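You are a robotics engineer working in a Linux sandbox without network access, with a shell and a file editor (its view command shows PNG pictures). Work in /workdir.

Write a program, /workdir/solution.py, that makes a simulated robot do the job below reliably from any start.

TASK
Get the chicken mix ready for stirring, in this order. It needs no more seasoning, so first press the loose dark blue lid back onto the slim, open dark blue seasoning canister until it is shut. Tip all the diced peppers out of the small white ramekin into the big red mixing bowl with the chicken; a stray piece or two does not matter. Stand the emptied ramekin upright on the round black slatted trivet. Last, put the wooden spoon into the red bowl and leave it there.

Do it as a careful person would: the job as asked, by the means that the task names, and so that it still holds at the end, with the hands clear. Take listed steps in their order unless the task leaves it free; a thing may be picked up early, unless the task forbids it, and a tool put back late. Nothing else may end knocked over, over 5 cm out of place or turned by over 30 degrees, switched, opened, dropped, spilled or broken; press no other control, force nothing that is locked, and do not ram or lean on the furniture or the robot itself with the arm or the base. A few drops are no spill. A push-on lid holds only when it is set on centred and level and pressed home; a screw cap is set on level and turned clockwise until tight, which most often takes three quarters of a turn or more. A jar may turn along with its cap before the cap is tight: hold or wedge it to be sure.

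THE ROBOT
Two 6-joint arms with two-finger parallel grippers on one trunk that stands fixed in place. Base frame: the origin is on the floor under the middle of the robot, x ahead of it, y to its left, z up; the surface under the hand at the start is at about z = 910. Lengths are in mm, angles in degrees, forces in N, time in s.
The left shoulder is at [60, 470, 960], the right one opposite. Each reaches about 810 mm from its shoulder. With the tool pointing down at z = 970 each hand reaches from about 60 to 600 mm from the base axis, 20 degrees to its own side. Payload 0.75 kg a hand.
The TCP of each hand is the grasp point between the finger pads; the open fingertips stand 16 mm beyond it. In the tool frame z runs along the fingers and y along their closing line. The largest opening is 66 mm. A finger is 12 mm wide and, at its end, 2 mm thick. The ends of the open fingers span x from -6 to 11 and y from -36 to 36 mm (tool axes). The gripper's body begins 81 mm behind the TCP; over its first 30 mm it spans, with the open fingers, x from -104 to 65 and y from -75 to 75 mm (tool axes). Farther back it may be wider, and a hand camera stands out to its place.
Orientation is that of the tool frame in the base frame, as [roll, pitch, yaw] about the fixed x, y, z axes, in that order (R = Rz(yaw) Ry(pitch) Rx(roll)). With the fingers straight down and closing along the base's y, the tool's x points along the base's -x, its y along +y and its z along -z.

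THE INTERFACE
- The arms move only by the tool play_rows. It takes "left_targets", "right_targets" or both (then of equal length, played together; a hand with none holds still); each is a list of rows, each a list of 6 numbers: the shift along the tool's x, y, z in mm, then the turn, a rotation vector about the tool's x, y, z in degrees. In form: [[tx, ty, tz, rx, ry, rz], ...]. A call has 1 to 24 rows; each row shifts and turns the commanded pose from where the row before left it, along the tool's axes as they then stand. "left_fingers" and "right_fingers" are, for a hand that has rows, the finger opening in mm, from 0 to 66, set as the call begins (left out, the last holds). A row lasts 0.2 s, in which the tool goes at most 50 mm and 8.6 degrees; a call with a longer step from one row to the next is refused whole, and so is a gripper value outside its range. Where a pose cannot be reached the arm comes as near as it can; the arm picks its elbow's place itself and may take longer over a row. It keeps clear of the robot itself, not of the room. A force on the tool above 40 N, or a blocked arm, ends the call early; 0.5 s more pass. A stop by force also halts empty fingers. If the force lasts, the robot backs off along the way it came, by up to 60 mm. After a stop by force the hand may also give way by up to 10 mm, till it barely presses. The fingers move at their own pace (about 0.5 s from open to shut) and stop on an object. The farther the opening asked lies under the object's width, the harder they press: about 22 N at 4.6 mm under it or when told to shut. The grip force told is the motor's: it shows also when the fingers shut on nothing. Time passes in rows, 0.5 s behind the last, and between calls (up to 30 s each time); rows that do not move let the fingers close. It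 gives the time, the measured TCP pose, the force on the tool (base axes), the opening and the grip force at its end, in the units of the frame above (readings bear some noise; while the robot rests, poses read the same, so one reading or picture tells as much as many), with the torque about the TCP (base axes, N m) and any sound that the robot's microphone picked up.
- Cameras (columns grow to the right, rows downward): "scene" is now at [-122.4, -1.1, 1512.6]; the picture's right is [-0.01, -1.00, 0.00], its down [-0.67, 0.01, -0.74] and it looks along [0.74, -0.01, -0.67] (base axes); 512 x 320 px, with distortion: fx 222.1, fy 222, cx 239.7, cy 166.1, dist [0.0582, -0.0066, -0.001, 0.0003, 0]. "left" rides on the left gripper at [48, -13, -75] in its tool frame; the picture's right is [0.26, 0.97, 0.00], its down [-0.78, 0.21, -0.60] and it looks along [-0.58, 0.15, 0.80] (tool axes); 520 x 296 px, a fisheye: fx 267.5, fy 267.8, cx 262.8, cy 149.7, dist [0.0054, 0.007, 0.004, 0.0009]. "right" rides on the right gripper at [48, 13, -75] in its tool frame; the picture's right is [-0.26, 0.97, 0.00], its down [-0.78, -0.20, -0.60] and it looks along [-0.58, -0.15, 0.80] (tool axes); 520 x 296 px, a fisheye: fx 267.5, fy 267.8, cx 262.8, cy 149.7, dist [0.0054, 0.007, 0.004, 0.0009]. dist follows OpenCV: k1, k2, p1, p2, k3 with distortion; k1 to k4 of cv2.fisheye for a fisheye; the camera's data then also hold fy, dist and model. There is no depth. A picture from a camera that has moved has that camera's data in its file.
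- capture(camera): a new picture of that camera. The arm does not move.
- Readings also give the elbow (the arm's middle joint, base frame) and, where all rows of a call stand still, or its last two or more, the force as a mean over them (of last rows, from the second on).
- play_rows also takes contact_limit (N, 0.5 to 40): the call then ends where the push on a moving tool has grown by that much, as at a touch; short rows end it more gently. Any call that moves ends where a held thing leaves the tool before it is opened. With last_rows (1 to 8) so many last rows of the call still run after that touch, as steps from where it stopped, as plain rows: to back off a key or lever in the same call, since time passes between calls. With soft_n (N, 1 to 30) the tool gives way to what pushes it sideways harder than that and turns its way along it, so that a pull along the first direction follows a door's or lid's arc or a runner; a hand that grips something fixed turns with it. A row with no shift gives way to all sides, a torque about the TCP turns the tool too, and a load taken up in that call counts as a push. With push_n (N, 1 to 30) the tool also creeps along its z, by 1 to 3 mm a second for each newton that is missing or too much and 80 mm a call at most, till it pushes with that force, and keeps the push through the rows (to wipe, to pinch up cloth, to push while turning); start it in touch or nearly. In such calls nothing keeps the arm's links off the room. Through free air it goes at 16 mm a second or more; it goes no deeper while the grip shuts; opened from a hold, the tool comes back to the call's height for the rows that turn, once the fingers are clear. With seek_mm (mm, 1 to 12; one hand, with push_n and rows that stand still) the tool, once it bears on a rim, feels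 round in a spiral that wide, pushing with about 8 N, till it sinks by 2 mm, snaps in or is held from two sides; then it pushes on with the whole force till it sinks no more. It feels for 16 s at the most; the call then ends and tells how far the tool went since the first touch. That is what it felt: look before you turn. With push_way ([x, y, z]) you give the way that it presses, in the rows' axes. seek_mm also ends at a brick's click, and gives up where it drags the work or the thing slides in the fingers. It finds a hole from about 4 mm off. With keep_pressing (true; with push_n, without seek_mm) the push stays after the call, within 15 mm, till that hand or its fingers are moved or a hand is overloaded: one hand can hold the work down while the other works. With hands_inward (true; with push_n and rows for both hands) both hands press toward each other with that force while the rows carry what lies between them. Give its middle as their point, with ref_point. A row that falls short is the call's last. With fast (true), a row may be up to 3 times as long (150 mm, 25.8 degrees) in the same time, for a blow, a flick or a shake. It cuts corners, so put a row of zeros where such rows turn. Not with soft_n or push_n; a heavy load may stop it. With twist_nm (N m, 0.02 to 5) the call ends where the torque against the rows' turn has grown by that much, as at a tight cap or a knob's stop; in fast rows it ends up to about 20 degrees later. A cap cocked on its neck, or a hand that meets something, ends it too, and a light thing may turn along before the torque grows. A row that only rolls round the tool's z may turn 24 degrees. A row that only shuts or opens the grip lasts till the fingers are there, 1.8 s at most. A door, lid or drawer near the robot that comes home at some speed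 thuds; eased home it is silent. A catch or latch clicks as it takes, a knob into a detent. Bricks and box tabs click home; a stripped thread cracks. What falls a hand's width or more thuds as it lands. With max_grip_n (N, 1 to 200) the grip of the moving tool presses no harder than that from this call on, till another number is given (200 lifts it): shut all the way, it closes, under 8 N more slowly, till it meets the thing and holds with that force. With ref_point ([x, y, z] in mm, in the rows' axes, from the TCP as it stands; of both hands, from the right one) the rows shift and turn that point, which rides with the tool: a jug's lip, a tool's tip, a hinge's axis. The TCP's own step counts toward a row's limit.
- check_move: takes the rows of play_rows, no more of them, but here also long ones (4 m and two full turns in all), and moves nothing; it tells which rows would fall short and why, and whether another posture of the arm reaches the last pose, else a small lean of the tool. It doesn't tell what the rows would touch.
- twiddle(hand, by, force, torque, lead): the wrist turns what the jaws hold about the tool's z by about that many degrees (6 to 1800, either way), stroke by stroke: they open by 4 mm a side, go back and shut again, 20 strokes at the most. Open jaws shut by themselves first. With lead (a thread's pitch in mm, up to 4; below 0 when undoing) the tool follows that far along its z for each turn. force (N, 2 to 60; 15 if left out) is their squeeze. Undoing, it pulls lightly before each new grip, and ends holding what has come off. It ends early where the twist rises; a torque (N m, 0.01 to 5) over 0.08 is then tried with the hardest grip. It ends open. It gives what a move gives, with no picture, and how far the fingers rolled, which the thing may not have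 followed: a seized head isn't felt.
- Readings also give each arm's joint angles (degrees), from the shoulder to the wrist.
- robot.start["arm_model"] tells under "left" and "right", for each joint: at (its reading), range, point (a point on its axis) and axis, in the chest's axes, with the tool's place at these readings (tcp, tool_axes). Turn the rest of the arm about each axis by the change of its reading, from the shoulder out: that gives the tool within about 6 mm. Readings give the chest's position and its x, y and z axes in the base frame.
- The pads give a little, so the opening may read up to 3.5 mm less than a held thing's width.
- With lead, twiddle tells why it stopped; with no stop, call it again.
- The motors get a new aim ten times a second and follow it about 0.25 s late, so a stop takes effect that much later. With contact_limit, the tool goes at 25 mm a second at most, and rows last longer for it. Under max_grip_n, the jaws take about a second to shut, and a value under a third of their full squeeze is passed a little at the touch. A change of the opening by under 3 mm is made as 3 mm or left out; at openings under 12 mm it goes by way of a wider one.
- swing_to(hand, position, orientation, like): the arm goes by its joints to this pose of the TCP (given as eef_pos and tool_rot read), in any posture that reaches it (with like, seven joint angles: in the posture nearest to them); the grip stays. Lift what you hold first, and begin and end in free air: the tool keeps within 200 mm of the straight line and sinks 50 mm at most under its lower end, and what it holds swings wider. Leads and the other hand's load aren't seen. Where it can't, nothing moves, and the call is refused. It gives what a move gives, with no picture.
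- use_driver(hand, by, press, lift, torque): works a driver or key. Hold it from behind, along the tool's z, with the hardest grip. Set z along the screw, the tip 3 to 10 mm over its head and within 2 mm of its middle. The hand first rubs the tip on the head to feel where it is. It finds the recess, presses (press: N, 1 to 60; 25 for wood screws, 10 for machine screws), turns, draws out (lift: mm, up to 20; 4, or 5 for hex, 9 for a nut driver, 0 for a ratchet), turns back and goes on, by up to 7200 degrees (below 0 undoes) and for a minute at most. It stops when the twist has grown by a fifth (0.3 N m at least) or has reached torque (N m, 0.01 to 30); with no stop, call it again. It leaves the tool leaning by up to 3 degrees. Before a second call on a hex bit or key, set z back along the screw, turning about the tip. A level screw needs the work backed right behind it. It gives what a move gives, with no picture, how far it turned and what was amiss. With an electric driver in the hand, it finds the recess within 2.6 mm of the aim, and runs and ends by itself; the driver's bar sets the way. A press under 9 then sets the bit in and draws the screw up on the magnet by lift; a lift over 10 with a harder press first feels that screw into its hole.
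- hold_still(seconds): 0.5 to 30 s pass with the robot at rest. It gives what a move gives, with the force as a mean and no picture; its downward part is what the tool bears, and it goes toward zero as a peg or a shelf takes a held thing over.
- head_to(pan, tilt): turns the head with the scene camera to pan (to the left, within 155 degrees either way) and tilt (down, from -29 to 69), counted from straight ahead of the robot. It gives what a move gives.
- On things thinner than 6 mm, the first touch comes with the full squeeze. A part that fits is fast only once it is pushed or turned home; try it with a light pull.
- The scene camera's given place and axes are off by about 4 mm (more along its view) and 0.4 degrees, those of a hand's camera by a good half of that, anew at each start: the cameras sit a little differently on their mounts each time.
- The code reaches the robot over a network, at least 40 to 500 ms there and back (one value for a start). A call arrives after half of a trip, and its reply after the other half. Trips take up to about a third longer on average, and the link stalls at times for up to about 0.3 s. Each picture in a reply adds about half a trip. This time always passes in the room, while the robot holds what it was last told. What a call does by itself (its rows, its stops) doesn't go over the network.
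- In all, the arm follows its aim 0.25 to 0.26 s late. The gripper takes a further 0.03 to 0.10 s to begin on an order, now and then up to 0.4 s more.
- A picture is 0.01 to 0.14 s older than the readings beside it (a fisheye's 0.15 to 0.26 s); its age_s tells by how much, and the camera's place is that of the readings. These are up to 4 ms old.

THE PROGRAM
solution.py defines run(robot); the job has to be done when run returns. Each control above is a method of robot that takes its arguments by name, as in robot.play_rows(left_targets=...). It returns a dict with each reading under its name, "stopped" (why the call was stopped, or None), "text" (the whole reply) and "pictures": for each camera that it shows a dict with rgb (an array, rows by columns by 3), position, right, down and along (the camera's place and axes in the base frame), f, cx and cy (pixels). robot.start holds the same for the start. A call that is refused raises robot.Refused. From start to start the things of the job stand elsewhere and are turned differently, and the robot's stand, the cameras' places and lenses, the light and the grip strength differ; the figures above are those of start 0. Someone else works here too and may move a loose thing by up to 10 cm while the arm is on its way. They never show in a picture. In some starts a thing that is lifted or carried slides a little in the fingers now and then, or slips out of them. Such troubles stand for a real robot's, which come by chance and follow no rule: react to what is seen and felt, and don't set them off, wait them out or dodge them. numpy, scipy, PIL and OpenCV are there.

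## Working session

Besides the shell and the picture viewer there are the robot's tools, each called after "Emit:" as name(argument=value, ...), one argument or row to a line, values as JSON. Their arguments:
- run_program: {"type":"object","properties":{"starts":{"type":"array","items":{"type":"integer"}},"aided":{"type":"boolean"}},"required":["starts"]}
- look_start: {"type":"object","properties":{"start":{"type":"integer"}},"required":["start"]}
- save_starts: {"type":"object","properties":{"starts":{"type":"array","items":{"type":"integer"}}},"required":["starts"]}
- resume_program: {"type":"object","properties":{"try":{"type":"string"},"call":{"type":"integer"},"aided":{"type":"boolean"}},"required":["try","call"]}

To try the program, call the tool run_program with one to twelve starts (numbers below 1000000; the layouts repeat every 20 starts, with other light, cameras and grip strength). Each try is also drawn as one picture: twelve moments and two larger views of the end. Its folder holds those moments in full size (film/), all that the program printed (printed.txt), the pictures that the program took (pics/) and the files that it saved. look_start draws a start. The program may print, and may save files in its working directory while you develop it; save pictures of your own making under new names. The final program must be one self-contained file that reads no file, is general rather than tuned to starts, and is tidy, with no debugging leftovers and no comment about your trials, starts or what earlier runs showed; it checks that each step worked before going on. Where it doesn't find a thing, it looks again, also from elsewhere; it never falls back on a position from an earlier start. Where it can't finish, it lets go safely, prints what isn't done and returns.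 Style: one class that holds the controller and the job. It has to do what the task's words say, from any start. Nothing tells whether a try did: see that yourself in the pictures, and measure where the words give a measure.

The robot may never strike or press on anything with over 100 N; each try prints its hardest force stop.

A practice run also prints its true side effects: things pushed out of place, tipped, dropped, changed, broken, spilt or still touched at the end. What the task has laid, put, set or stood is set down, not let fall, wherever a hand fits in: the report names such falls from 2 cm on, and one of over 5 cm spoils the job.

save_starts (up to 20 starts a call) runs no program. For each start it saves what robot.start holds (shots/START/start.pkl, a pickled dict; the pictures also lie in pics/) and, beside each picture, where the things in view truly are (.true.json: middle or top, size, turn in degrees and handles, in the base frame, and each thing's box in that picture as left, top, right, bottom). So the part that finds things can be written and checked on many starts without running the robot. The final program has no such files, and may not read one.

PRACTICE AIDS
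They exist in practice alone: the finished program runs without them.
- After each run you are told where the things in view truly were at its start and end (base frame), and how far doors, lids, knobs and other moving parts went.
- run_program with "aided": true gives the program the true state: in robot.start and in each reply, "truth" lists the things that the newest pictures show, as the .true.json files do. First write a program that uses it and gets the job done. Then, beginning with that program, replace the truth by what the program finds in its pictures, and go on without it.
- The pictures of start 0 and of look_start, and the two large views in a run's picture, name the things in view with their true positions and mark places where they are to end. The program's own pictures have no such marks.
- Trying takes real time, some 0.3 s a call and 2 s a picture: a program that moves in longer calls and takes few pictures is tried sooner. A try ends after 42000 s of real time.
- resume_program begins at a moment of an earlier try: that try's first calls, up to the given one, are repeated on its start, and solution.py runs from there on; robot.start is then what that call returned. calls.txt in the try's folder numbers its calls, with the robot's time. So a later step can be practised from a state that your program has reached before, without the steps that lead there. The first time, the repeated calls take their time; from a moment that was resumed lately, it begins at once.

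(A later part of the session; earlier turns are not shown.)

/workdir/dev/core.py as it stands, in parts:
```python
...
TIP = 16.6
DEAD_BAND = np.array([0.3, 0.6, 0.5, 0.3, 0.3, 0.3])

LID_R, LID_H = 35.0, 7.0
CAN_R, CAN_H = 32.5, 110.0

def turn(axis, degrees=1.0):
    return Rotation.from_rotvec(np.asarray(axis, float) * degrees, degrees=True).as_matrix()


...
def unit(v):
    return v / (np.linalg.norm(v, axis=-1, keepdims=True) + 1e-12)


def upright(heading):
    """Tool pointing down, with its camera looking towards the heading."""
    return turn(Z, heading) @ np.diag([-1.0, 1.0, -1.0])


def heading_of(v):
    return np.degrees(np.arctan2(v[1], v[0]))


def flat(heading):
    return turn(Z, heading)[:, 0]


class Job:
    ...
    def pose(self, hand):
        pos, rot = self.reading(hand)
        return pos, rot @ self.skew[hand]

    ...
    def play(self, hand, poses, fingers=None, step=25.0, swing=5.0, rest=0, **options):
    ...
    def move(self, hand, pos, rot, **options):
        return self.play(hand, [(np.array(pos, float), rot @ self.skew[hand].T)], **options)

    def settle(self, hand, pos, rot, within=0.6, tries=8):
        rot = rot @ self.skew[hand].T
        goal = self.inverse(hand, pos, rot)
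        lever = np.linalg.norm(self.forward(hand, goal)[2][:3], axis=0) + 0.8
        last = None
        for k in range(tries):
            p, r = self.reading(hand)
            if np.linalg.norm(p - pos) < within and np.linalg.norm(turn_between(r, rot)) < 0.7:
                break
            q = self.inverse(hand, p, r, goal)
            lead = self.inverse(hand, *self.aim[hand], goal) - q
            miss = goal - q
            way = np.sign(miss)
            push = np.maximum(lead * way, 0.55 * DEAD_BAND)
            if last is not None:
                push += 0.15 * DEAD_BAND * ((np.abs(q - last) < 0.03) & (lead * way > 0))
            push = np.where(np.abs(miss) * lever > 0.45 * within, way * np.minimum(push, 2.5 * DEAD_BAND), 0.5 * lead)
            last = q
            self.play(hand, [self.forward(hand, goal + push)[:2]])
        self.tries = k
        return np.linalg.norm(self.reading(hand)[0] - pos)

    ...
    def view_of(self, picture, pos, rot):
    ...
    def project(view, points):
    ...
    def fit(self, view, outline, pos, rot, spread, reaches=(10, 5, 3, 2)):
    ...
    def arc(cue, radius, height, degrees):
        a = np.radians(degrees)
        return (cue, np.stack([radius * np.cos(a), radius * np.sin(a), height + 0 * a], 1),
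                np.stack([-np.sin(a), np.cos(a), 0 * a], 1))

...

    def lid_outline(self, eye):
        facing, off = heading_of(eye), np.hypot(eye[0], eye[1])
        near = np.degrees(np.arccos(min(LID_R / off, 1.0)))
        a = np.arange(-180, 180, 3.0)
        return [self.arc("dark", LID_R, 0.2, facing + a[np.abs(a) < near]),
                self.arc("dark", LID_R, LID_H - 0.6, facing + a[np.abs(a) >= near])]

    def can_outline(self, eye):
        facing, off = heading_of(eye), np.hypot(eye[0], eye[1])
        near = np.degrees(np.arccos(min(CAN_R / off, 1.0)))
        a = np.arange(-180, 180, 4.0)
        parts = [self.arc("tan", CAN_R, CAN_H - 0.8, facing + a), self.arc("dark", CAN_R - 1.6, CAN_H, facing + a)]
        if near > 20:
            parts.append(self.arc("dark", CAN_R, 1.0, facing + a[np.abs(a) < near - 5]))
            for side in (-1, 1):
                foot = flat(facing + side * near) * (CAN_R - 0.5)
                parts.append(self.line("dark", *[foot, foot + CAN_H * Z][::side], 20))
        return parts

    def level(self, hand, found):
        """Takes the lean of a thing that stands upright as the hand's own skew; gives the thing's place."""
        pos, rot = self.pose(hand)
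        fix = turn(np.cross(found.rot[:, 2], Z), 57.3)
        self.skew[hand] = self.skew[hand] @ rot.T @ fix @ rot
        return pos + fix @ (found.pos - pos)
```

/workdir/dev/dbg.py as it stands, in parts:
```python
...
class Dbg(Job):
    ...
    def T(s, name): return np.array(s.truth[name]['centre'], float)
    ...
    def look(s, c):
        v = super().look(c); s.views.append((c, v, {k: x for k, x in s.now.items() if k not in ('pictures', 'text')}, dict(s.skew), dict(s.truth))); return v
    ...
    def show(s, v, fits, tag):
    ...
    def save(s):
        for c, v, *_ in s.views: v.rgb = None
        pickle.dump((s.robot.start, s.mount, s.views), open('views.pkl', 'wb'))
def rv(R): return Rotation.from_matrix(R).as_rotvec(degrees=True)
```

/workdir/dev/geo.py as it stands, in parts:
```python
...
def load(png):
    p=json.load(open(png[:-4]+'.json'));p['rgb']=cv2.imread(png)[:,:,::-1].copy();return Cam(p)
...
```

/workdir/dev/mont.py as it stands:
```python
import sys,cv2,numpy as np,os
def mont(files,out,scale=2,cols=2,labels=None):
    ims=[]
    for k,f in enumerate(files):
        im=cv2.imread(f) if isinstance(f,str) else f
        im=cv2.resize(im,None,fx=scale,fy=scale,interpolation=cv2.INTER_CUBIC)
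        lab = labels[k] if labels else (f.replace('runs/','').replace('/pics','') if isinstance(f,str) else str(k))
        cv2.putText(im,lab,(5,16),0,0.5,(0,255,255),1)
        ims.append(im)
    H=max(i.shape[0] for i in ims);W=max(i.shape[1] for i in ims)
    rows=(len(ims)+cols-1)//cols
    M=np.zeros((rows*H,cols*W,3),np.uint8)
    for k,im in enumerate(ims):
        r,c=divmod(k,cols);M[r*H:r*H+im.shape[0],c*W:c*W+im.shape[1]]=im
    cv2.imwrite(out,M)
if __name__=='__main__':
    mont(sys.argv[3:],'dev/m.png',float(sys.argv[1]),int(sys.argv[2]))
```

Emit:
run_program(
  starts=[1,9,14],
  aided=true,
)

```text
start 1: the program ran to its end; ended at 95 s after 75 calls; force stops 0; side effects: none; picture: runs/005_start1/film.png
truly, at the start (base frame, mm): seasoning canister middle [400.0, -280.0, 965.0], turned -90.0 degrees; ramekin middle [360.0, 190.0, 939.0], turned -90.0 degrees; mixing bowl middle [400.0, -50.0, 966.0], turned -90.0 degrees; trivet middle [340.0, 360.0, 919.0], turned -90.0 degrees; wooden spoon middle [537.0, -345.0, 922.0], turned -89.0 degrees; canister lid middle [340.0, -380.0, 914.0], turned -90.0 degrees; spoon rest middle [537.0, -335.0, 917.0], turned -89.0 degrees; top worktop unit drawer middle [458.0, 370.0, 780.0], slid to 0.0 (shut 0.0, open 475.0); chip bowl middle [580.0, -750.0, 953.0], turned -90.0 degrees
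truly, at the end (base frame, mm): seasoning canister middle [400.0, -280.0, 965.0], turned -90.0 degrees; ramekin middle [360.0, 190.0, 939.0], turned -90.0 degrees; mixing bowl middle [400.0, -50.0, 966.0], turned -90.0 degrees; trivet middle [340.0, 360.0, 919.0], turned -90.0 degrees; wooden spoon middle [537.0, -345.0, 922.0], turned -89.0 degrees; canister lid middle [340.0, -380.0, 914.0], turned -90.0 degrees; spoon rest middle [537.0, -335.0, 917.0], turned -89.0 degrees; cheese bowl middle [600.0, 110.0, 946.0], turned -90.0 degrees; top worktop unit drawer middle [458.0, 370.0, 780.0], slid to 0.0 (shut 0.0, open 475.0); chip bowl middle [580.0, -750.0, 953.0], turned -90.0 degrees
truly, parts that move: top worktop unit drawer slides from 0 (shut) to 475 (open) mm: 0 at the start, 0 to 0 on the way, 0 at the end; right pan cupboard door turns from 0 (shut) to 108 (open) degrees: 0 at the start, 0 to 0 on the way, 0 at the end; second worktop unit drawer slides from 0 (shut) to 475 (open) mm: 0 at the start, 0 to 0 on the way, 0 at the end

start 9: the program ran to its end; ended at 78 s after 78 calls; force stops 0; side effects: none; picture: runs/005_start9/film.png
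truly, at the start (base frame, mm): seasoning canister middle [400.0, -230.0, 965.0], turned -90.0 degrees; ramekin middle [360.0, 240.0, 939.0], turned -90.0 degrees; mixing bowl middle [400.0, 0.0, 966.0], turned -90.0 degrees; trivet middle [340.0, 410.0, 919.0], turned -90.0 degrees; wooden spoon middle [537.0, -295.0, 922.0], turned -89.0 degrees; canister lid middle [340.0, -330.0, 914.0], turned -90.0 degrees; spoon rest middle [537.0, -285.0, 917.0], turned -89.0 degrees; top worktop unit drawer middle [458.0, 420.0, 780.0], slid to 0.0 (shut 0.0, open 475.0); chip bowl middle [580.0, -700.0, 953.0], turned -90.0 degrees
truly, at the end (base frame, mm): seasoning canister middle [400.0, -230.0, 965.0], turned -90.0 degrees; ramekin middle [360.0, 240.0, 939.0], turned -90.0 degrees; mixing bowl middle [400.0, 0.0, 966.0], turned -90.0 degrees; trivet middle [340.0, 410.0, 919.0], turned -90.0 degrees; wooden spoon middle [537.0, -295.0, 922.0], turned -89.0 degrees; canister lid middle [340.0, -330.0, 914.0], turned -90.0 degrees; cheese bowl middle [600.0, 160.0, 946.0], turned -90.0 degrees; spoon rest middle [537.0, -285.0, 917.0], turned -89.0 degrees; chip bowl middle [580.0, -700.0, 953.0], turned -90.0 degrees
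truly, parts that move: top worktop unit drawer slides from 0 (shut) to 475 (open) mm: 0 at the start, 0 to 0 on the way, 0 at the end; right pan cupboard door turns from 0 (shut) to 108 (open) degrees: 0 at the start, 0 to 0 on the way, 0 at the end; second worktop unit drawer slides from 0 (shut) to 475 (open) mm: 0 at the start, 0 to 0 on the way, 0 at the end

start 14: the program ran to its end; ended at 63 s after 77 calls; force stops 0; side effects: none; picture: runs/005_start14/film.png
truly, at the start (base frame, mm): seasoning canister middle [400.0, -330.0, 965.0], turned -90.0 degrees; ramekin middle [360.0, 140.0, 939.0], turned -90.0 degrees; mixing bowl middle [400.0, -100.0, 966.0], turned -90.0 degrees; trivet middle [340.0, 310.0, 919.0], turned -90.0 degrees; wooden spoon middle [537.0, -395.0, 922.0], turned -89.0 degrees; canister lid middle [340.0, -430.0, 914.0], turned -90.0 degrees; spoon rest middle [537.0, -385.0, 917.0], turned -89.0 degrees; top worktop unit drawer middle [458.0, 320.0, 780.0], slid to 0.0 (shut 0.0, open 475.0)
truly, at the end (base frame, mm): seasoning canister middle [400.0, -330.0, 965.0], turned -90.0 degrees; ramekin middle [360.0, 140.0, 939.0], turned -90.0 degrees; mixing bowl middle [400.0, -100.0, 966.0], turned -90.0 degrees; trivet middle [340.0, 310.0, 919.0], turned -90.0 degrees; wooden spoon middle [537.0, -395.0, 922.0], turned -89.0 degrees; canister lid middle [340.0, -430.0, 914.0], turned -90.0 degrees; spoon rest middle [537.0, -385.0, 917.0], turned -89.0 degrees; cheese bowl middle [600.0, 60.0, 946.0], turned -90.0 degrees; top worktop unit drawer middle [458.0, 320.0, 780.0], slid to 0.0 (shut 0.0, open 475.0)
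truly, parts that move: top worktop unit drawer slides from 0 (shut) to 475 (open) mm: 0 at the start, 0 to 0 on the way, 0 at the end; right pan cupboard door turns from 0 (shut) to 108 (open) degrees: 0 at the start, 0 to 0 on the way, 0 at the end; second worktop unit drawer slides from 0 (shut) to 475 (open) mm: 0 at the start, 0 to 0 on the way, 0 at the end
```

```bash
cd /workdir/dev; cat > off.py <<'EOF'
import sys,os
exec(open('/workdir/dev/core.py').read()+open('/workdir/dev/dbg.py').read())
from mont import mont
class Rb: pass
def loadrun(d):
    st,mount,views=pickle.load(open(f'/workdir/runs/{d}/views.pkl','rb'))
    r=Rb(); r.start=st; j=Dbg(r); out=[]
    for c,v,now,skew,truth in views:
        w=j.view_of(dict(rgb=v.raw,f=1,fy=1,cx=0,cy=0,dist=0,model=''),0,0); v.rgb=w.rgb; v.cam=c; v.now=now; v.skew=skew; v.truth=truth; v.tag=now.get('tag'); out.append(v)
    return j,out
def overlay(v,fits,sc=2):
    im = cv2.resize(v.raw[:, :, ::-1], None, fx=sc, fy=sc, interpolation=cv2.INTER_CUBIC)
    for f in fits:
        for a, e, hit, seen in zip(*f.dbg):
            if np.abs(a).max() < 2000: cv2.circle(im, tuple(int(round((k+.5) * sc - .5)) for k in a), 1, (0, 255, 0) if hit else (0, 0, 255) if seen else (255, 128, 0), -1)
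    return im
EOF
cat > t7.py <<'EOF'
from off import *
ims=[]
for d in ('005_start1','005_start9','005_start14'):
    j,V=loadrun(d)
    ims+=[v.raw[:,:,::-1].copy() for v in V if v.tag=='ram'][1:5]
mont(ims,'m.png',0.9,4)
EOF
python3 t7.py
```

```text
(no output)
```

View /workdir/dev/m.png

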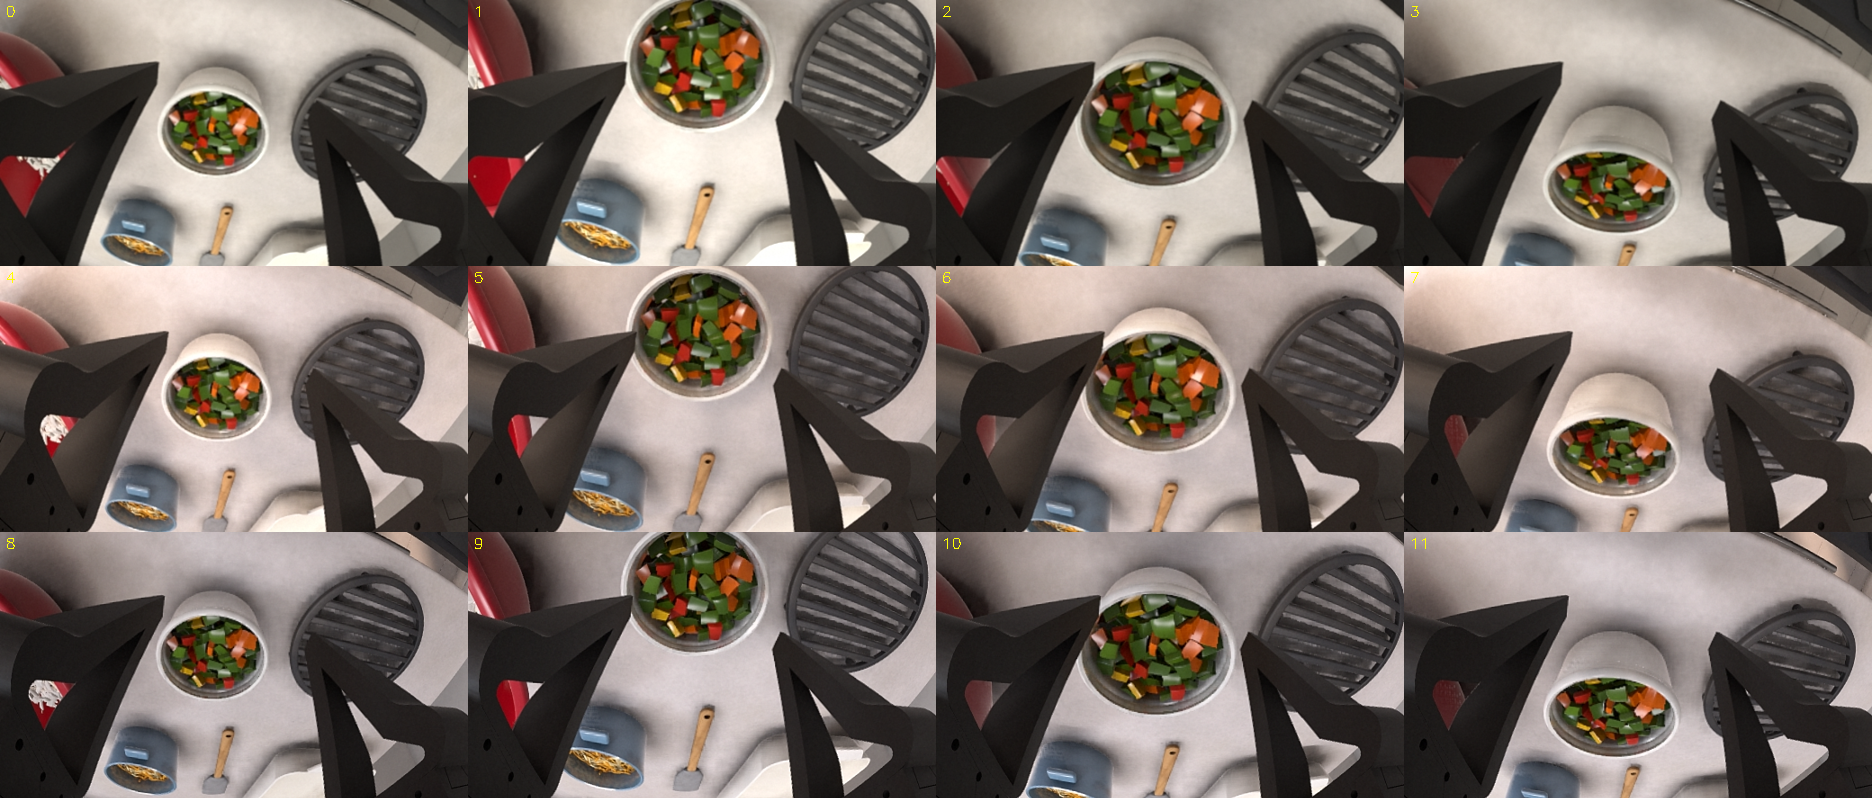

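```bash
cd /workdir/dev; cat > t8.py <<'EOF'
from off import *
from scipy.optimize import least_squares
import copy
np.set_printoptions(precision=2)
runs=[loadrun(d) for d in ('005_start1','005_start9','005_start14')]
A=Job.arc;L=Job.line
def lid(g,eye,near=None):
    facing, off = heading_of(eye), np.hypot(eye[0], eye[1]); near = np.degrees(np.arccos(min(35 / off, 1.0)))
    a = np.arange(-180, 180, 3.0)
    return [A("dark", g[0], 0., facing + a[np.abs(a) < near-10]), A("dark", g[1], g[2], facing + a[np.abs(a) >= near])]
def can(g,eye):
    facing, off = heading_of(eye), np.hypot(eye[0], eye[1]); near = np.degrees(np.arccos(min(32.5 / off, 1.0)))
    a = np.arange(-180, 180, 4.0)
    parts=[A("tan", g[0], g[1], facing + a[np.abs(a)<near-10]),A("tan", g[2], 110, facing + a[np.abs(a)>near]), A("dark", g[3], g[4], facing + a), A("dark", g[5], g[6], facing + a[np.abs(a) < near - 5])]
    for side in (-1, 1):
        foot = flat(facing + side * near) * g[7]
        parts.append(L("dark", *[foot, foot + 110 * Z][::side], 20))
    return parts
def ram(g,eye):
    facing, off = heading_of(eye), np.hypot(eye[0], eye[1]); a = np.arange(-180, 180, 3.0)
    return [A("dark", g[0], 58, facing + a[np.abs(a)<80]),A("dark", g[1], g[2], facing + a[np.abs(a)>=80])]
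which=sys.argv[1]
shape,g0,name,sg={'lid':(lid,[35,35,6.],'canister lid',[2,2,4]),'can':(can,[32.5,108,32.5,31,110,32.5,1,32],'seasoning canister',[2]*8),'ram':(ram,[42,42,56],'ramekin',[5,5,5])}[which]
g=np.array(g0,float);ng=len(g)
S=[np.zeros(6) for _ in runs]
ims=[]
for it in range(3):
    data=[]
    for k,(j,V) in enumerate(runs):
        c=j.T(name);c[2]=910
        for v in V:
            if v.tag!=which: continue
            f=j.fit(v,lambda e:shape(g,e),c,np.eye(3),[10,10,10,3,3,.01],(20,12,6,3,2) if which!='ram' else (14,8,5,3,2))
            eye=f.rot.T@(v.pos-f.pos); P=np.vstack([p[1] for p in shape(g,eye)]);T=np.vstack([p[2] for p in shape(g,eye)])
            at,edges,hits,seen=f.dbg
            if len(P)!=len(at): print('skip');continue
            u=j.project(v,f.pos+P@f.rot.T);n=unit(j.project(v,f.pos+(P+.3*T)@f.rot.T)-u)@[[0,1],[-1,0]]
            tcp=np.array(v.now[v.cam+'_eef_pos'])
            data.append((k,v,eye,edges,n,np.abs(((edges-u)*n).sum(1))<(1.0 if it else 2),seen,tcp,c))
            if it==2:
                fix=turn(np.cross(f.rot[:,2],Z),57.3)
                print(k,tcp-c,'skew',rv(fix)[:2],'pos',tcp+fix@(f.pos-tcp)-c,'match %.2f rms %.2f'%(f.match,f.rms)); ims.append(overlay(v,[f],1.2))
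    def res(x):
        g=x[:ng];r=[]
        for i,(k,v,eye,edges,n,hits,seen,tcp,c) in enumerate(data):
            s=x[ng+6*k:ng+6*k+6];e=x[ng+18+4*i:ng+22+4*i];P=np.vstack([p[1] for p in shape(g,eye)])+c+s[:3]+[0,e[3],0]
            u=Job.project(v,tcp+(P-tcp)@turn(s[3:]+e[:3]))
            r.append(((edges-u)*n).sum(1)*hits*seen/.4)
            r.append(e/[.15,.15,.15,.3])
        return np.r_[np.concatenate(r),(g-g0)/sg,x[ng:ng+18]/10]
    o=least_squares(res,np.r_[g,np.concatenate(S),np.zeros(4*len(data))],loss='soft_l1',max_nfev=12,x_scale='jac');g=o.x[:ng];S=list(o.x[ng:ng+18].reshape(3,6))
    print('g',g,'S',np.array(S).ravel(),np.median(np.abs(o.fun))*.4)
mont(ims[::2][:9],'m.png',1,3)
EOF
python3 t8.py lid; python3 t8.py ram; cp m.png m1.png; python3 t8.py can
```

```text
skip
g [34.76 34.71  5.51] S [-1.85  2.2  -2.03 -4.05 -0.99 -1.17  0.15 -0.31 -0.19  0.3  -0.07  3.62  0.24  0.84 -0.62 -1.32 -0.11 -2.44] 0.31807437310994
skip
g [34.69 34.76  5.64] S [-2.75  2.34 -1.48 -4.37 -1.03 -1.45  0.51 -0.38 -0.7   0.42 -0.14  4.01  0.46  0.88 -0.96 -1.41 -0.11 -3.05] 0.15326066258911353
0 [-24.3  -0.2 128.4] skew [-4.44 -2.15] pos [-0.65  5.99 -0.59] match 1.00 rms 0.14
0 [-70.3  -0.2  89.4] skew [-4.86 -0.66] pos [-4.4   4.85 -3.27] match 1.00 rms 0.13
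0 [-24.8  -1.8  68.9] skew [-4.97 -0.87] pos [-3.28  4.42 -1.66] match 1.00 rms 0.17
0 [ 0.8 -0.6 55.9] skew [-4.6  -0.67] pos [-3.09  4.11 -1.43] match 1.00 rms 0.13
0 [-50.7  -5.4  34.4] skew [-4.7  -0.04] pos [-3.05  3.43 -2.17] match 1.00 rms 0.10
0 [-21.6  -0.5  30.3] skew [-4.45 -0.14] pos [-3.57  2.48 -2.12] match 0.98 rms 0.20
1 [-22.6  -0.1 129.4] skew [ 0.38 -1.06] pos [ 2.06 -3.01 -1.44] match 1.00 rms 0.13
1 [-70.4   0.5  89.7] skew [0.7  0.46] pos [ 0.31 -5.53 -3.16] match 1.00 rms 0.15
1 [-22.8   0.4  69.4] skew [ 0.51 -0.05] pos [ 0.45 -2.28 -1.72] match 1.00 rms 0.15
1 [ 2.3 -0.9 54.7] skew [ 0.56 -0.45] pos [ 0.98 -0.45 -1.51] match 1.00 rms 0.14
1 [-51.   -4.1  34.7] skew [0.72 0.51] pos [ 1.2  -3.82 -1.88] match 1.00 rms 0.13
1 [-23.8  -0.4  29.6] skew [0.89 0.36] pos [ 0.53 -1.97 -1.43] match 1.00 rms 0.14
2 [-24.7   0.4 129. ] skew [-0.69 -0.99] pos [ 1.34  4.46 -1.89] match 1.00 rms 0.18
2 [-70.8  -0.6  89. ] skew [-1.57  0.58] pos [-0.64  5.59 -2.5 ] match 1.00 rms 0.15
2 [-22.6  -1.4  70.2] skew [-1.98 -0.45] pos [ 1.55  1.29 -1.24] match 0.96 rms 0.19
2 [ 1.   0.1 55.1] skew [-1.91 -0.96] pos [ 1.47  0.31 -0.59] match 0.99 rms 0.21
2 [-48.3  -4.9  33.6] skew [-1.67  0.66] pos [-3.85  3.21 -3.31] match 1.00 rms 0.15
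2 [-24.4   0.2  30.2] skew [-1.68  0.23] pos [ 1.1   2.08 -1.14] match 0.93 rms 0.25
g [34.67 34.75  5.67] S [-2.84  2.38 -1.43 -4.57 -1.06 -1.52  0.51 -0.42 -0.77  0.48 -0.18  4.08  0.54  0.89 -0.92 -1.44 -0.13 -3.18] 0.15826667432095376
g [44.04 44.07 57.74] S [-2.18  0.58  2.57 -0.22  0.85 -0.08 -2.52  0.    1.58 -0.03  0.34 -0.37 -5.47  0.06 -0.3   1.2  -0.44 -0.59] 0.3510674692690954
g [44.11 44.26 57.72] S [-1.94  0.5   0.95 -0.12  0.82 -0.13 -2.5  -0.02  1.41  0.07  0.34 -0.5  -5.56 -0.05 -0.27  1.5  -0.56 -0.85] 0.21474476169972606
0 [-30.7   0.5 199.6] skew [-0.24  0.08] pos [-0.06 -0.31  1.5 ] match 0.93 rms 0.18
0 [-80.7   0.  149.6] skew [-0.22  0.37] pos [-1.15  0.73  0.72] match 0.95 rms 0.18
0 [ -8.8   0.2 128.5] skew [0.11 0.41] pos [-0.9   0.31  0.88] match 0.99 rms 0.13
0 [-39.2   0.5  99.7] skew [-0.14  0.39] pos [-1.45  0.53  0.44] match 0.94 rms 0.19
0 [-89.6  -1.5  90.1] skew [-0.14  0.2 ] pos [-1.71  1.01  0.36] match 0.98 rms 0.15
0 [-130.9    0.2   69. ] skew [-0.11 -0.01] pos [-2.43  1.54  0.11] match 0.97 rms 0.22
1 [-29.4  -0.4 199.8] skew [-0.01  0.48] pos [-2.37 -1.26  1.7 ] match 0.93 rms 0.22
1 [-79.9  -0.6 148.4] skew [0.57 0.45] pos [-3.13  1.65  1.59] match 0.97 rms 0.19
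1 [-10.    0.4 126.4] skew [0.68 0.3 ] pos [-1.46 -0.12  2.  ] match 0.90 rms 0.18
1 [-40.5   0.4  98.5] skew [0.53 0.3 ] pos [-2.18  0.45  1.8 ] match 0.97 rms 0.19
1 [-90.1  -1.   88.4] skew [0.44 0.22] pos [-3.    1.73  1.13] match 0.99 rms 0.19
1 [-130.9   -0.4   69. ] skew [ 0.57 -0.09] pos [-3.9   2.99  2.05] match 0.99 rms 0.22
2 [-30.2  -1.  199.2] skew [ 1.67 -1.33] pos [-4.54 -2.57  3.22] match 0.93 rms 0.21
2 [-79.4   0.  146.8] skew [ 2.15 -1.59] pos [-5.64  1.54  2.68] match 0.97 rms 0.17
2 [ -8.8   0.7 129.1] skew [-0.09 -1.95] pos [-1.88 -5.03  1.49] match 0.75 rms 0.25
2 [-41.   -1.1  96.5] skew [ 2.37 -1.52] pos [-5.17 -0.16  2.47] match 0.95 rms 0.18
2 [-90.7   0.1  87.9] skew [ 2.04 -1.65] pos [-6.74  2.55  2.21] match 1.00 rms 0.14
2 [-130.2    0.6   67.3] skew [ 1.87 -1.93] pos [-7.69  4.7   2.28] match 0.97 rms 0.19
g [44.17 44.41 57.68] S [-1.73  0.48  0.42 -0.07  0.79 -0.2  -2.42 -0.04  1.21  0.18  0.34 -0.64 -5.57 -0.17 -0.12  1.71 -0.66 -1.07] 0.17260595600554585
g [ 32.89 106.82  32.67  30.83 109.47  31.81  -0.82  31.6 ] S [-9.05  2.34 -3.28 -1.24  1.61 -4.48 -0.12 -1.49 -0.73 -0.23 -0.37  3.21 -1.35  1.42  0.96 -1.64 -0.21 -2.96] 0.33643470158227706
skip
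skip
g [ 32.82 106.3   32.66  30.77 109.43  32.06  -1.6   31.57] S [-8.24  2.54 -2.59 -1.61  1.76 -4.1  -0.18 -1.49 -0.65 -0.14 -0.38  3.25 -1.4   1.42  0.69 -1.71 -0.23 -3.12] 0.18512567397418722
skip
0 [-70.5   0.2 189.1] skew [-3.1   0.48] pos [-8.46  5.89 -3.89] match 0.45 rms 0.39
0 [ -8.5  -0.7 169.9] skew [-3.79  1.16] pos [-7.27  3.1  -2.31] match 0.74 rms 0.39
0 [-30.    0.4 143. ] skew [-0.95  4.24] pos [-7.87  4.79 -2.82] match 0.41 rms 0.38
0 [-65.3  -0.1 139.1] skew [-1.09  1.08] pos [-6.72  4.91 -3.26] match 0.30 rms 0.42
1 [-29.8   0.4 227.7] skew [-0.5  -0.24] pos [-0.88 -5.45 -1.46] match 0.86 rms 0.29
1 [-70.1  -0.3 187.8] skew [ 0.95 -0.7 ] pos [ 0.46 -5.15 -0.61] match 0.71 rms 0.31
1 [ -8.1  -0.1 169.4] skew [-0.31 -0.58] pos [-0.3  -2.08 -1.  ] match 0.81 rms 0.34
1 [-28.7  -1.1 144.3] skew [-0.26 -0.25] pos [-0.46 -2.79 -0.61] match 0.76 rms 0.37
1 [-65.2   0.2 139.3] skew [ 0.19 -0.02] pos [-0.84 -5.19 -0.69] match 0.68 rms 0.31
2 [-31.   -1.3 229.9] skew [-2.31 -1.34] pos [1.88 4.52 0.13] match 0.78 rms 0.35
2 [-70.3   0.4 189.2] skew [-1.44 -0.87] pos [-1.12  5.95  0.05] match 0.65 rms 0.35
2 [ -9.4   0.3 169.7] skew [-1.62 -0.17] pos [-0.38  1.78 -0.99] match 0.71 rms 0.32
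2 [-30.3  -0.3 143.9] skew [-2.17 -0.58] pos [-2.12  2.44  1.21] match 0.74 rms 0.34
2 [-64.9   1.  139.9] skew [-2.19 -0.46] pos [-1.83  5.27  0.96] match 0.70 rms 0.40
g [ 32.67 105.48  32.6   30.78 109.36  32.24  -1.74  31.57] S [-7.57  2.74 -2.06 -1.9   1.63 -3.91 -0.32 -1.49 -0.63 -0.08 -0.37  3.28 -1.47  1.4   0.51 -1.79 -0.22 -3.22] 0.17531650174467606
```

View /workdir/dev/m.png

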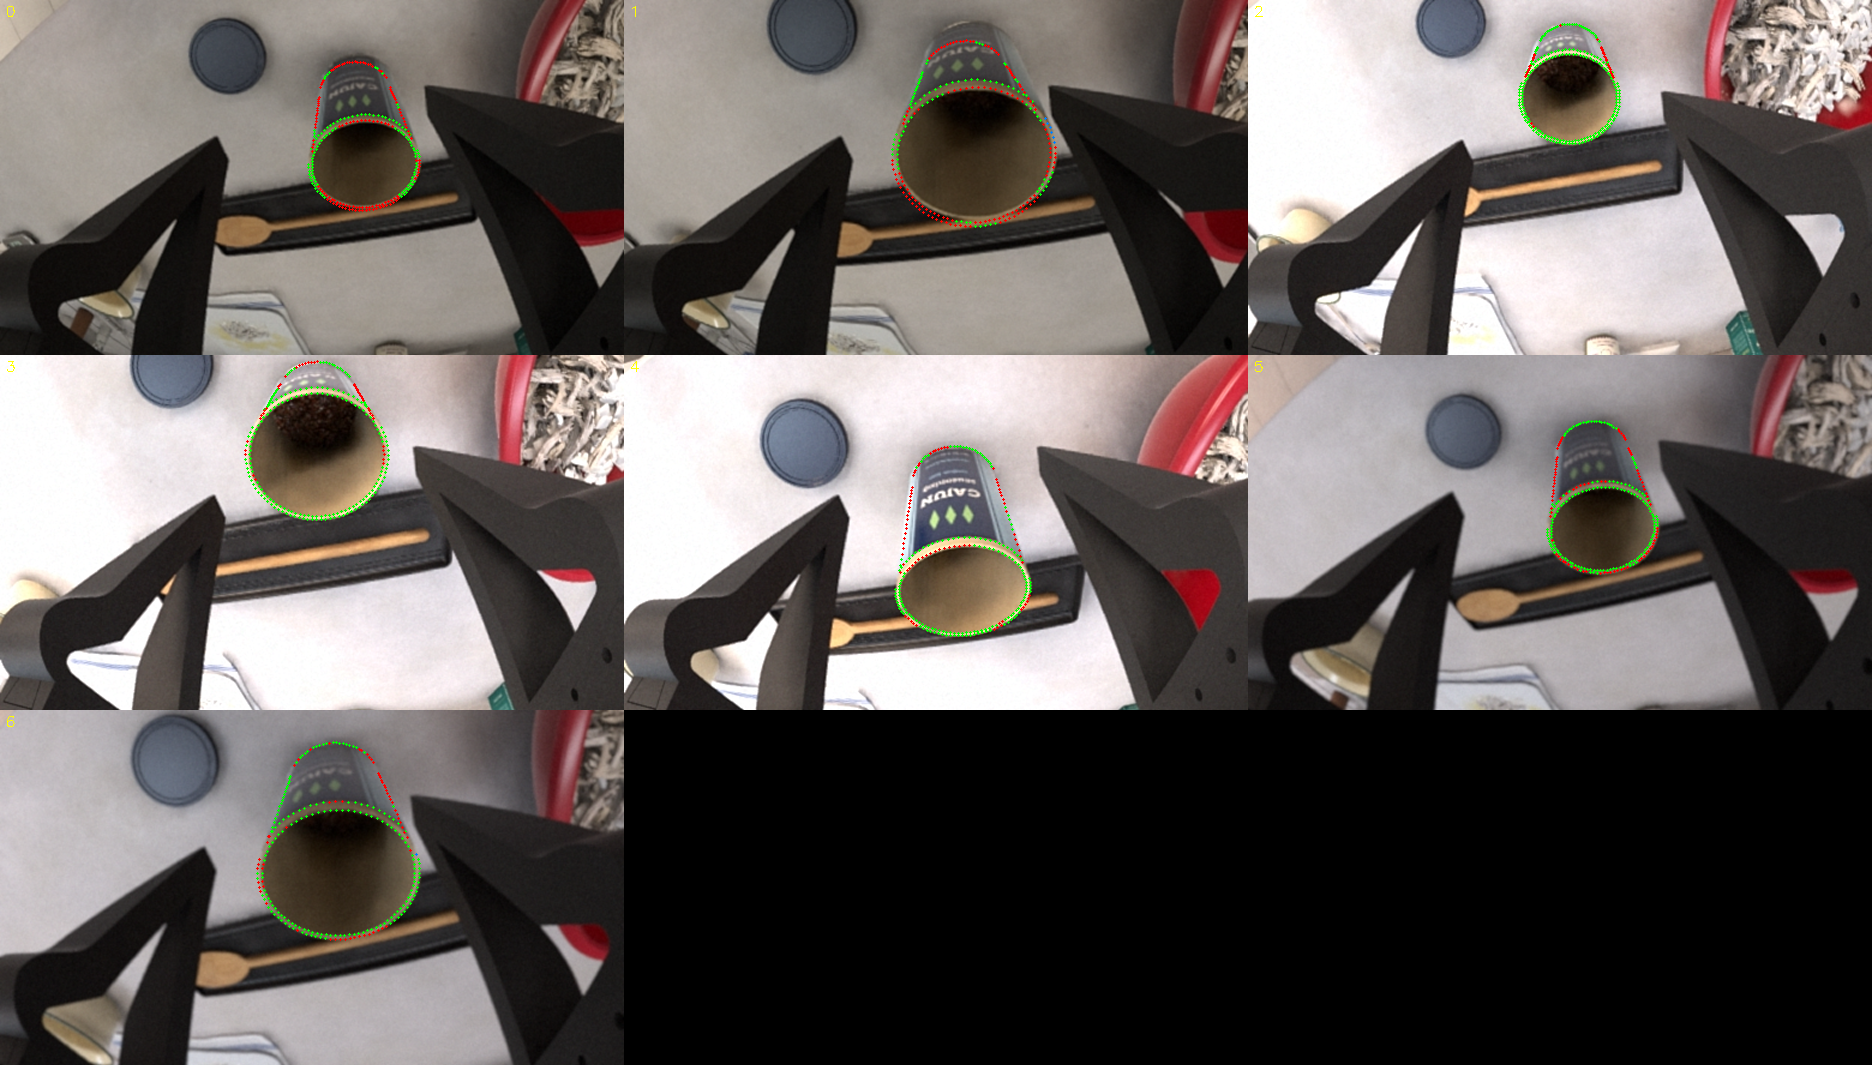

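```bash
cd /workdir/dev; python3 - <<'EOF'
s=open('core.py').read()
a=s.index("    def lid_outline"); b=s.index("    def level(")
s=s[:a]+'''    def lid_outline(self, eye):
        near = np.degrees(np.arccos(min(LID_R / np.hypot(eye[0], eye[1]), 1.0)))
        a = np.arange(-180, 180, 3.0)
        return [self.arc("dark", LID_R, 0.0, heading_of(eye) + a[np.abs(a) < near - 10]),
                self.arc("dark", LID_R, 5.7, heading_of(eye) + a[np.abs(a) >= near])]

    def can_outline(self, eye):
        near = np.degrees(np.arccos(min(CAN_R / np.hypot(eye[0], eye[1]), 1.0)))
        a = np.arange(-180, 180, 3.0)
        return [self.arc("tan", CAN_R, CAN_H - 3.5, heading_of(eye) + a[np.abs(a) < near - 10][::2]),
                self.arc("tan", CAN_R, CAN_H, heading_of(eye) + a[np.abs(a) > near]),
                self.arc("dark", CAN_R - 1.8, CAN_H - 0.5, heading_of(eye) + a)]

    def ramekin_outline(self, eye):
        return [self.arc("dark", 44.2, 58.0, np.arange(0, 360, 3.0))]

'''+s[b:]
s=s.replace("LID_R, LID_H = 35.0, 7.0","LID_R, LID_H = 34.7, 7.0").replace("CAN_R, CAN_H = 32.5, 110.0","CAN_R, CAN_H = 32.6, 110.0").replace("2.5 * DEAD_BAND","1.7 * DEAD_BAND")
open('core.py','w').write(s)
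EOF
cat > e3.py <<'EOF'

OFFS = {}
def run(robot):
    j = Dbg(robot); h = 'right'
    lid = j.T('canister lid'); lid[2] = 910; can = j.T('seasoning canister'); can[2] = 910
    lid0 = lid.copy(); can0 = can.copy()
    hd = 10; R = upright(hd); fw = flat(hd); side = flat(hd + 90)
    def yaw(a, b):
        (p1, c1), (p2, c2) = a, b
        d = heading_of(p2 - p1) - heading_of((c1 - p1) - (c2 - p2)); d = (d + 180) % 360 - 180
        P, Q = j.pose(h); j.skew[h] = j.skew[h] @ Q.T @ turn(Z, d) @ Q
        return P + turn(Z, d) @ (c2 - P)
    def fix(outline, c, c0, tilt, reaches, tag, zs=10):
        v = j.look(h)
        if inhand.held:
            P, Q = j.pose(h); a = np.radians(np.arange(0, 360, 10))
            ring = np.vstack([np.stack([36 * np.cos(a), 36 * np.sin(a), 0 * a + z], 1) for z in (0, 7)]) @ inhand.r.T + inhand.c
            inhand('held', v)
            cv2.fillConvexPoly(v.free, cv2.convexHull(j.project(v, P + ring @ Q.T).round().astype(np.int32)), 0.)
        hh = 110 if outline == j.can_outline else 0
        f = j.fit(v, lambda e: [(a, b - hh * Z, c_) for a, b, c_ in outline(e + hh * Z)], c + hh * Z, np.eye(3), [10, 10, zs, tilt, tilt, .01], reaches)
        c = j.level(h, f) - hh * Z; j.show(v, [f], tag)
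        print(tag, c - c0, 'skew', rv(j.skew[h]), 'match %.2f seen %.2f' % (f.match, f.seen))
        return c
    def inhand(tag, v=None):
        v = v or j.look(h); P, Q = j.pose(h)
        f = j.fit(v, j.lid_outline, P + Q @ inhand.c, Q @ inhand.r, [3, 3, 3, 3, 3, .01], (6, 3, 2)); j.show(v, [f], tag)
        inhand.c = Q.T @ (f.pos - P); inhand.r = Q.T @ f.rot
        print(tag, 'in hand', inhand.c, 'up', inhand.r[:2, 2] * 57.3, 'match %.2f' % f.match, 'w', j.now[h + '_width'], 'g', j.now[h + '_finger_force'], 'true', j.T('canister lid'), j.truth['canister lid']['tilt'], j.T('seasoning canister'))
    inhand.held = False
    def go(p, w=1.5, n=4): j.move(h, p, R); return j.settle(h, p, R, w, n)
    # canister first
    j.move(h, can - 70 * fw + 220 * Z, R); go(can - 70 * fw + 175 * Z); can = fix(j.can_outline, can, can0, 3, (20, 12, 6, 3, 2), 'can'); a = (j.pose(h)[0], can)
    go(can - 14 * fw + 160 * Z); can = fix(j.can_outline, can, can0, 1, (10, 6, 3, 2), 'can'); can = yaw(a, (j.pose(h)[0], can))
    go(can - 14 * fw + 140 * Z); can = fix(j.can_outline, can, can0, 1, (6, 3, 2), 'can')
    j.move(h, can - 14 * fw + 180 * Z, R); j.move(h, lid - 70 * fw + 180 * Z, R)
    go(lid - 70 * fw + 70 * Z); lid = fix(j.lid_outline, lid, lid0, 3, (20, 12, 6, 3, 2), 'lid'); a = (j.pose(h)[0], lid)
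    go(lid - 24 * fw + 32 * Z); lid = fix(j.lid_outline, lid, lid0, 1, (8, 5, 3, 2), 'lid'); lid = yaw(a, (j.pose(h)[0], lid)); print('skew', rv(j.skew[h]))
    for back, up in ((23, 24), (22, 19.5), (17, 19.5), (11, 19.5)):
        e = j.settle(h, lid - back * fw + up * Z, R, 0.8, 5); j.st(h, 'down %.1f %d' % (e, j.tries))
    inhand.c = np.array([-14, 0, 19.]); inhand.r = np.diag([-1., 1, -1])
    j.play(h, [j.aim[h]], fingers=0, rest=5, max_grip_n=10); inhand('shut')
    p = j.pose(h)[0]
    j.move(h, p + 30 * Z, R, step=8); inhand('lift'); inhand.held = True
    stop = j.move(h, p + 160 * Z, R, step=15)
    if stop: j.save(); return
    def over(up, off=np.zeros(3)): return can + (110 + up) * Z - R @ inhand.c + off
    go(over(50, 10 * fw)); c2 = fix(j.can_outline, can, can0, .05, (8, 5, 3, 2), 'cres', 1)
    go(over(30)); c2 = fix(j.can_outline, can, can0, .05, (8, 5, 3, 2), 'cres', 1)
    off = OFFS.get(round(robot.start['pictures']['scene']['f']), 0) * side
    for up in (15, 8, 4, 2, 0, -1.5, -3):
        e = j.settle(h, over(up, off), R, 0.5, 4); j.st(h, 'set %.1f %.1f %d' % (up, e, j.tries)); print('      miss', j.pose(h)[0] - over(up, off))
    inhand('set'); print('lid-can', j.pose(h)[0] + j.pose(h)[1] @ inhand.c - can)
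    j.play(h, [j.aim[h]], fingers=66, rest=2); inhand('open'); print('lid-can', j.pose(h)[0] + j.pose(h)[1] @ inhand.c - can)
    p = j.pose(h)[0]; j.settle(h, p - 6 * fw + 3 * Z, R, 1, 2); inhand.held = False
    go(p - 10 * fw + 25 * Z)
    top = fix(j.lid_outline, can + 107 * Z, can, .05, (8, 5, 3, 2), 'on'); print(j.truth['canister lid'])
    p = top + (7 + TIP + 6) * Z + R @ [-3.4, 0, 0]
    j.move(h, p + 5 * Z, R, fingers=0, rest=3, max_grip_n=200); j.settle(h, p, R, 1.0)
    for k in range(14):
        P, Q = j.aim[h]; j.play(h, [(P - 2 * Z, Q)]); j.st(h, 'press')
        if j.now[h + '_ft_force'][2] > 32 or j.now['stopped']: break
    j.move(h, p + 20 * Z, R, step=10); j.move(h, top - 24 * fw + 45 * Z, R, fingers=66, rest=3)
    top = fix(j.lid_outline, can + 107 * Z, can, .05, (8, 5, 3, 2), 'after'); print(j.truth['canister lid'], j.truth['seasoning canister'])
    j.save()
EOF
cat core.py dbg.py e3.py > ../solution.py
```

```text
(no output)
```

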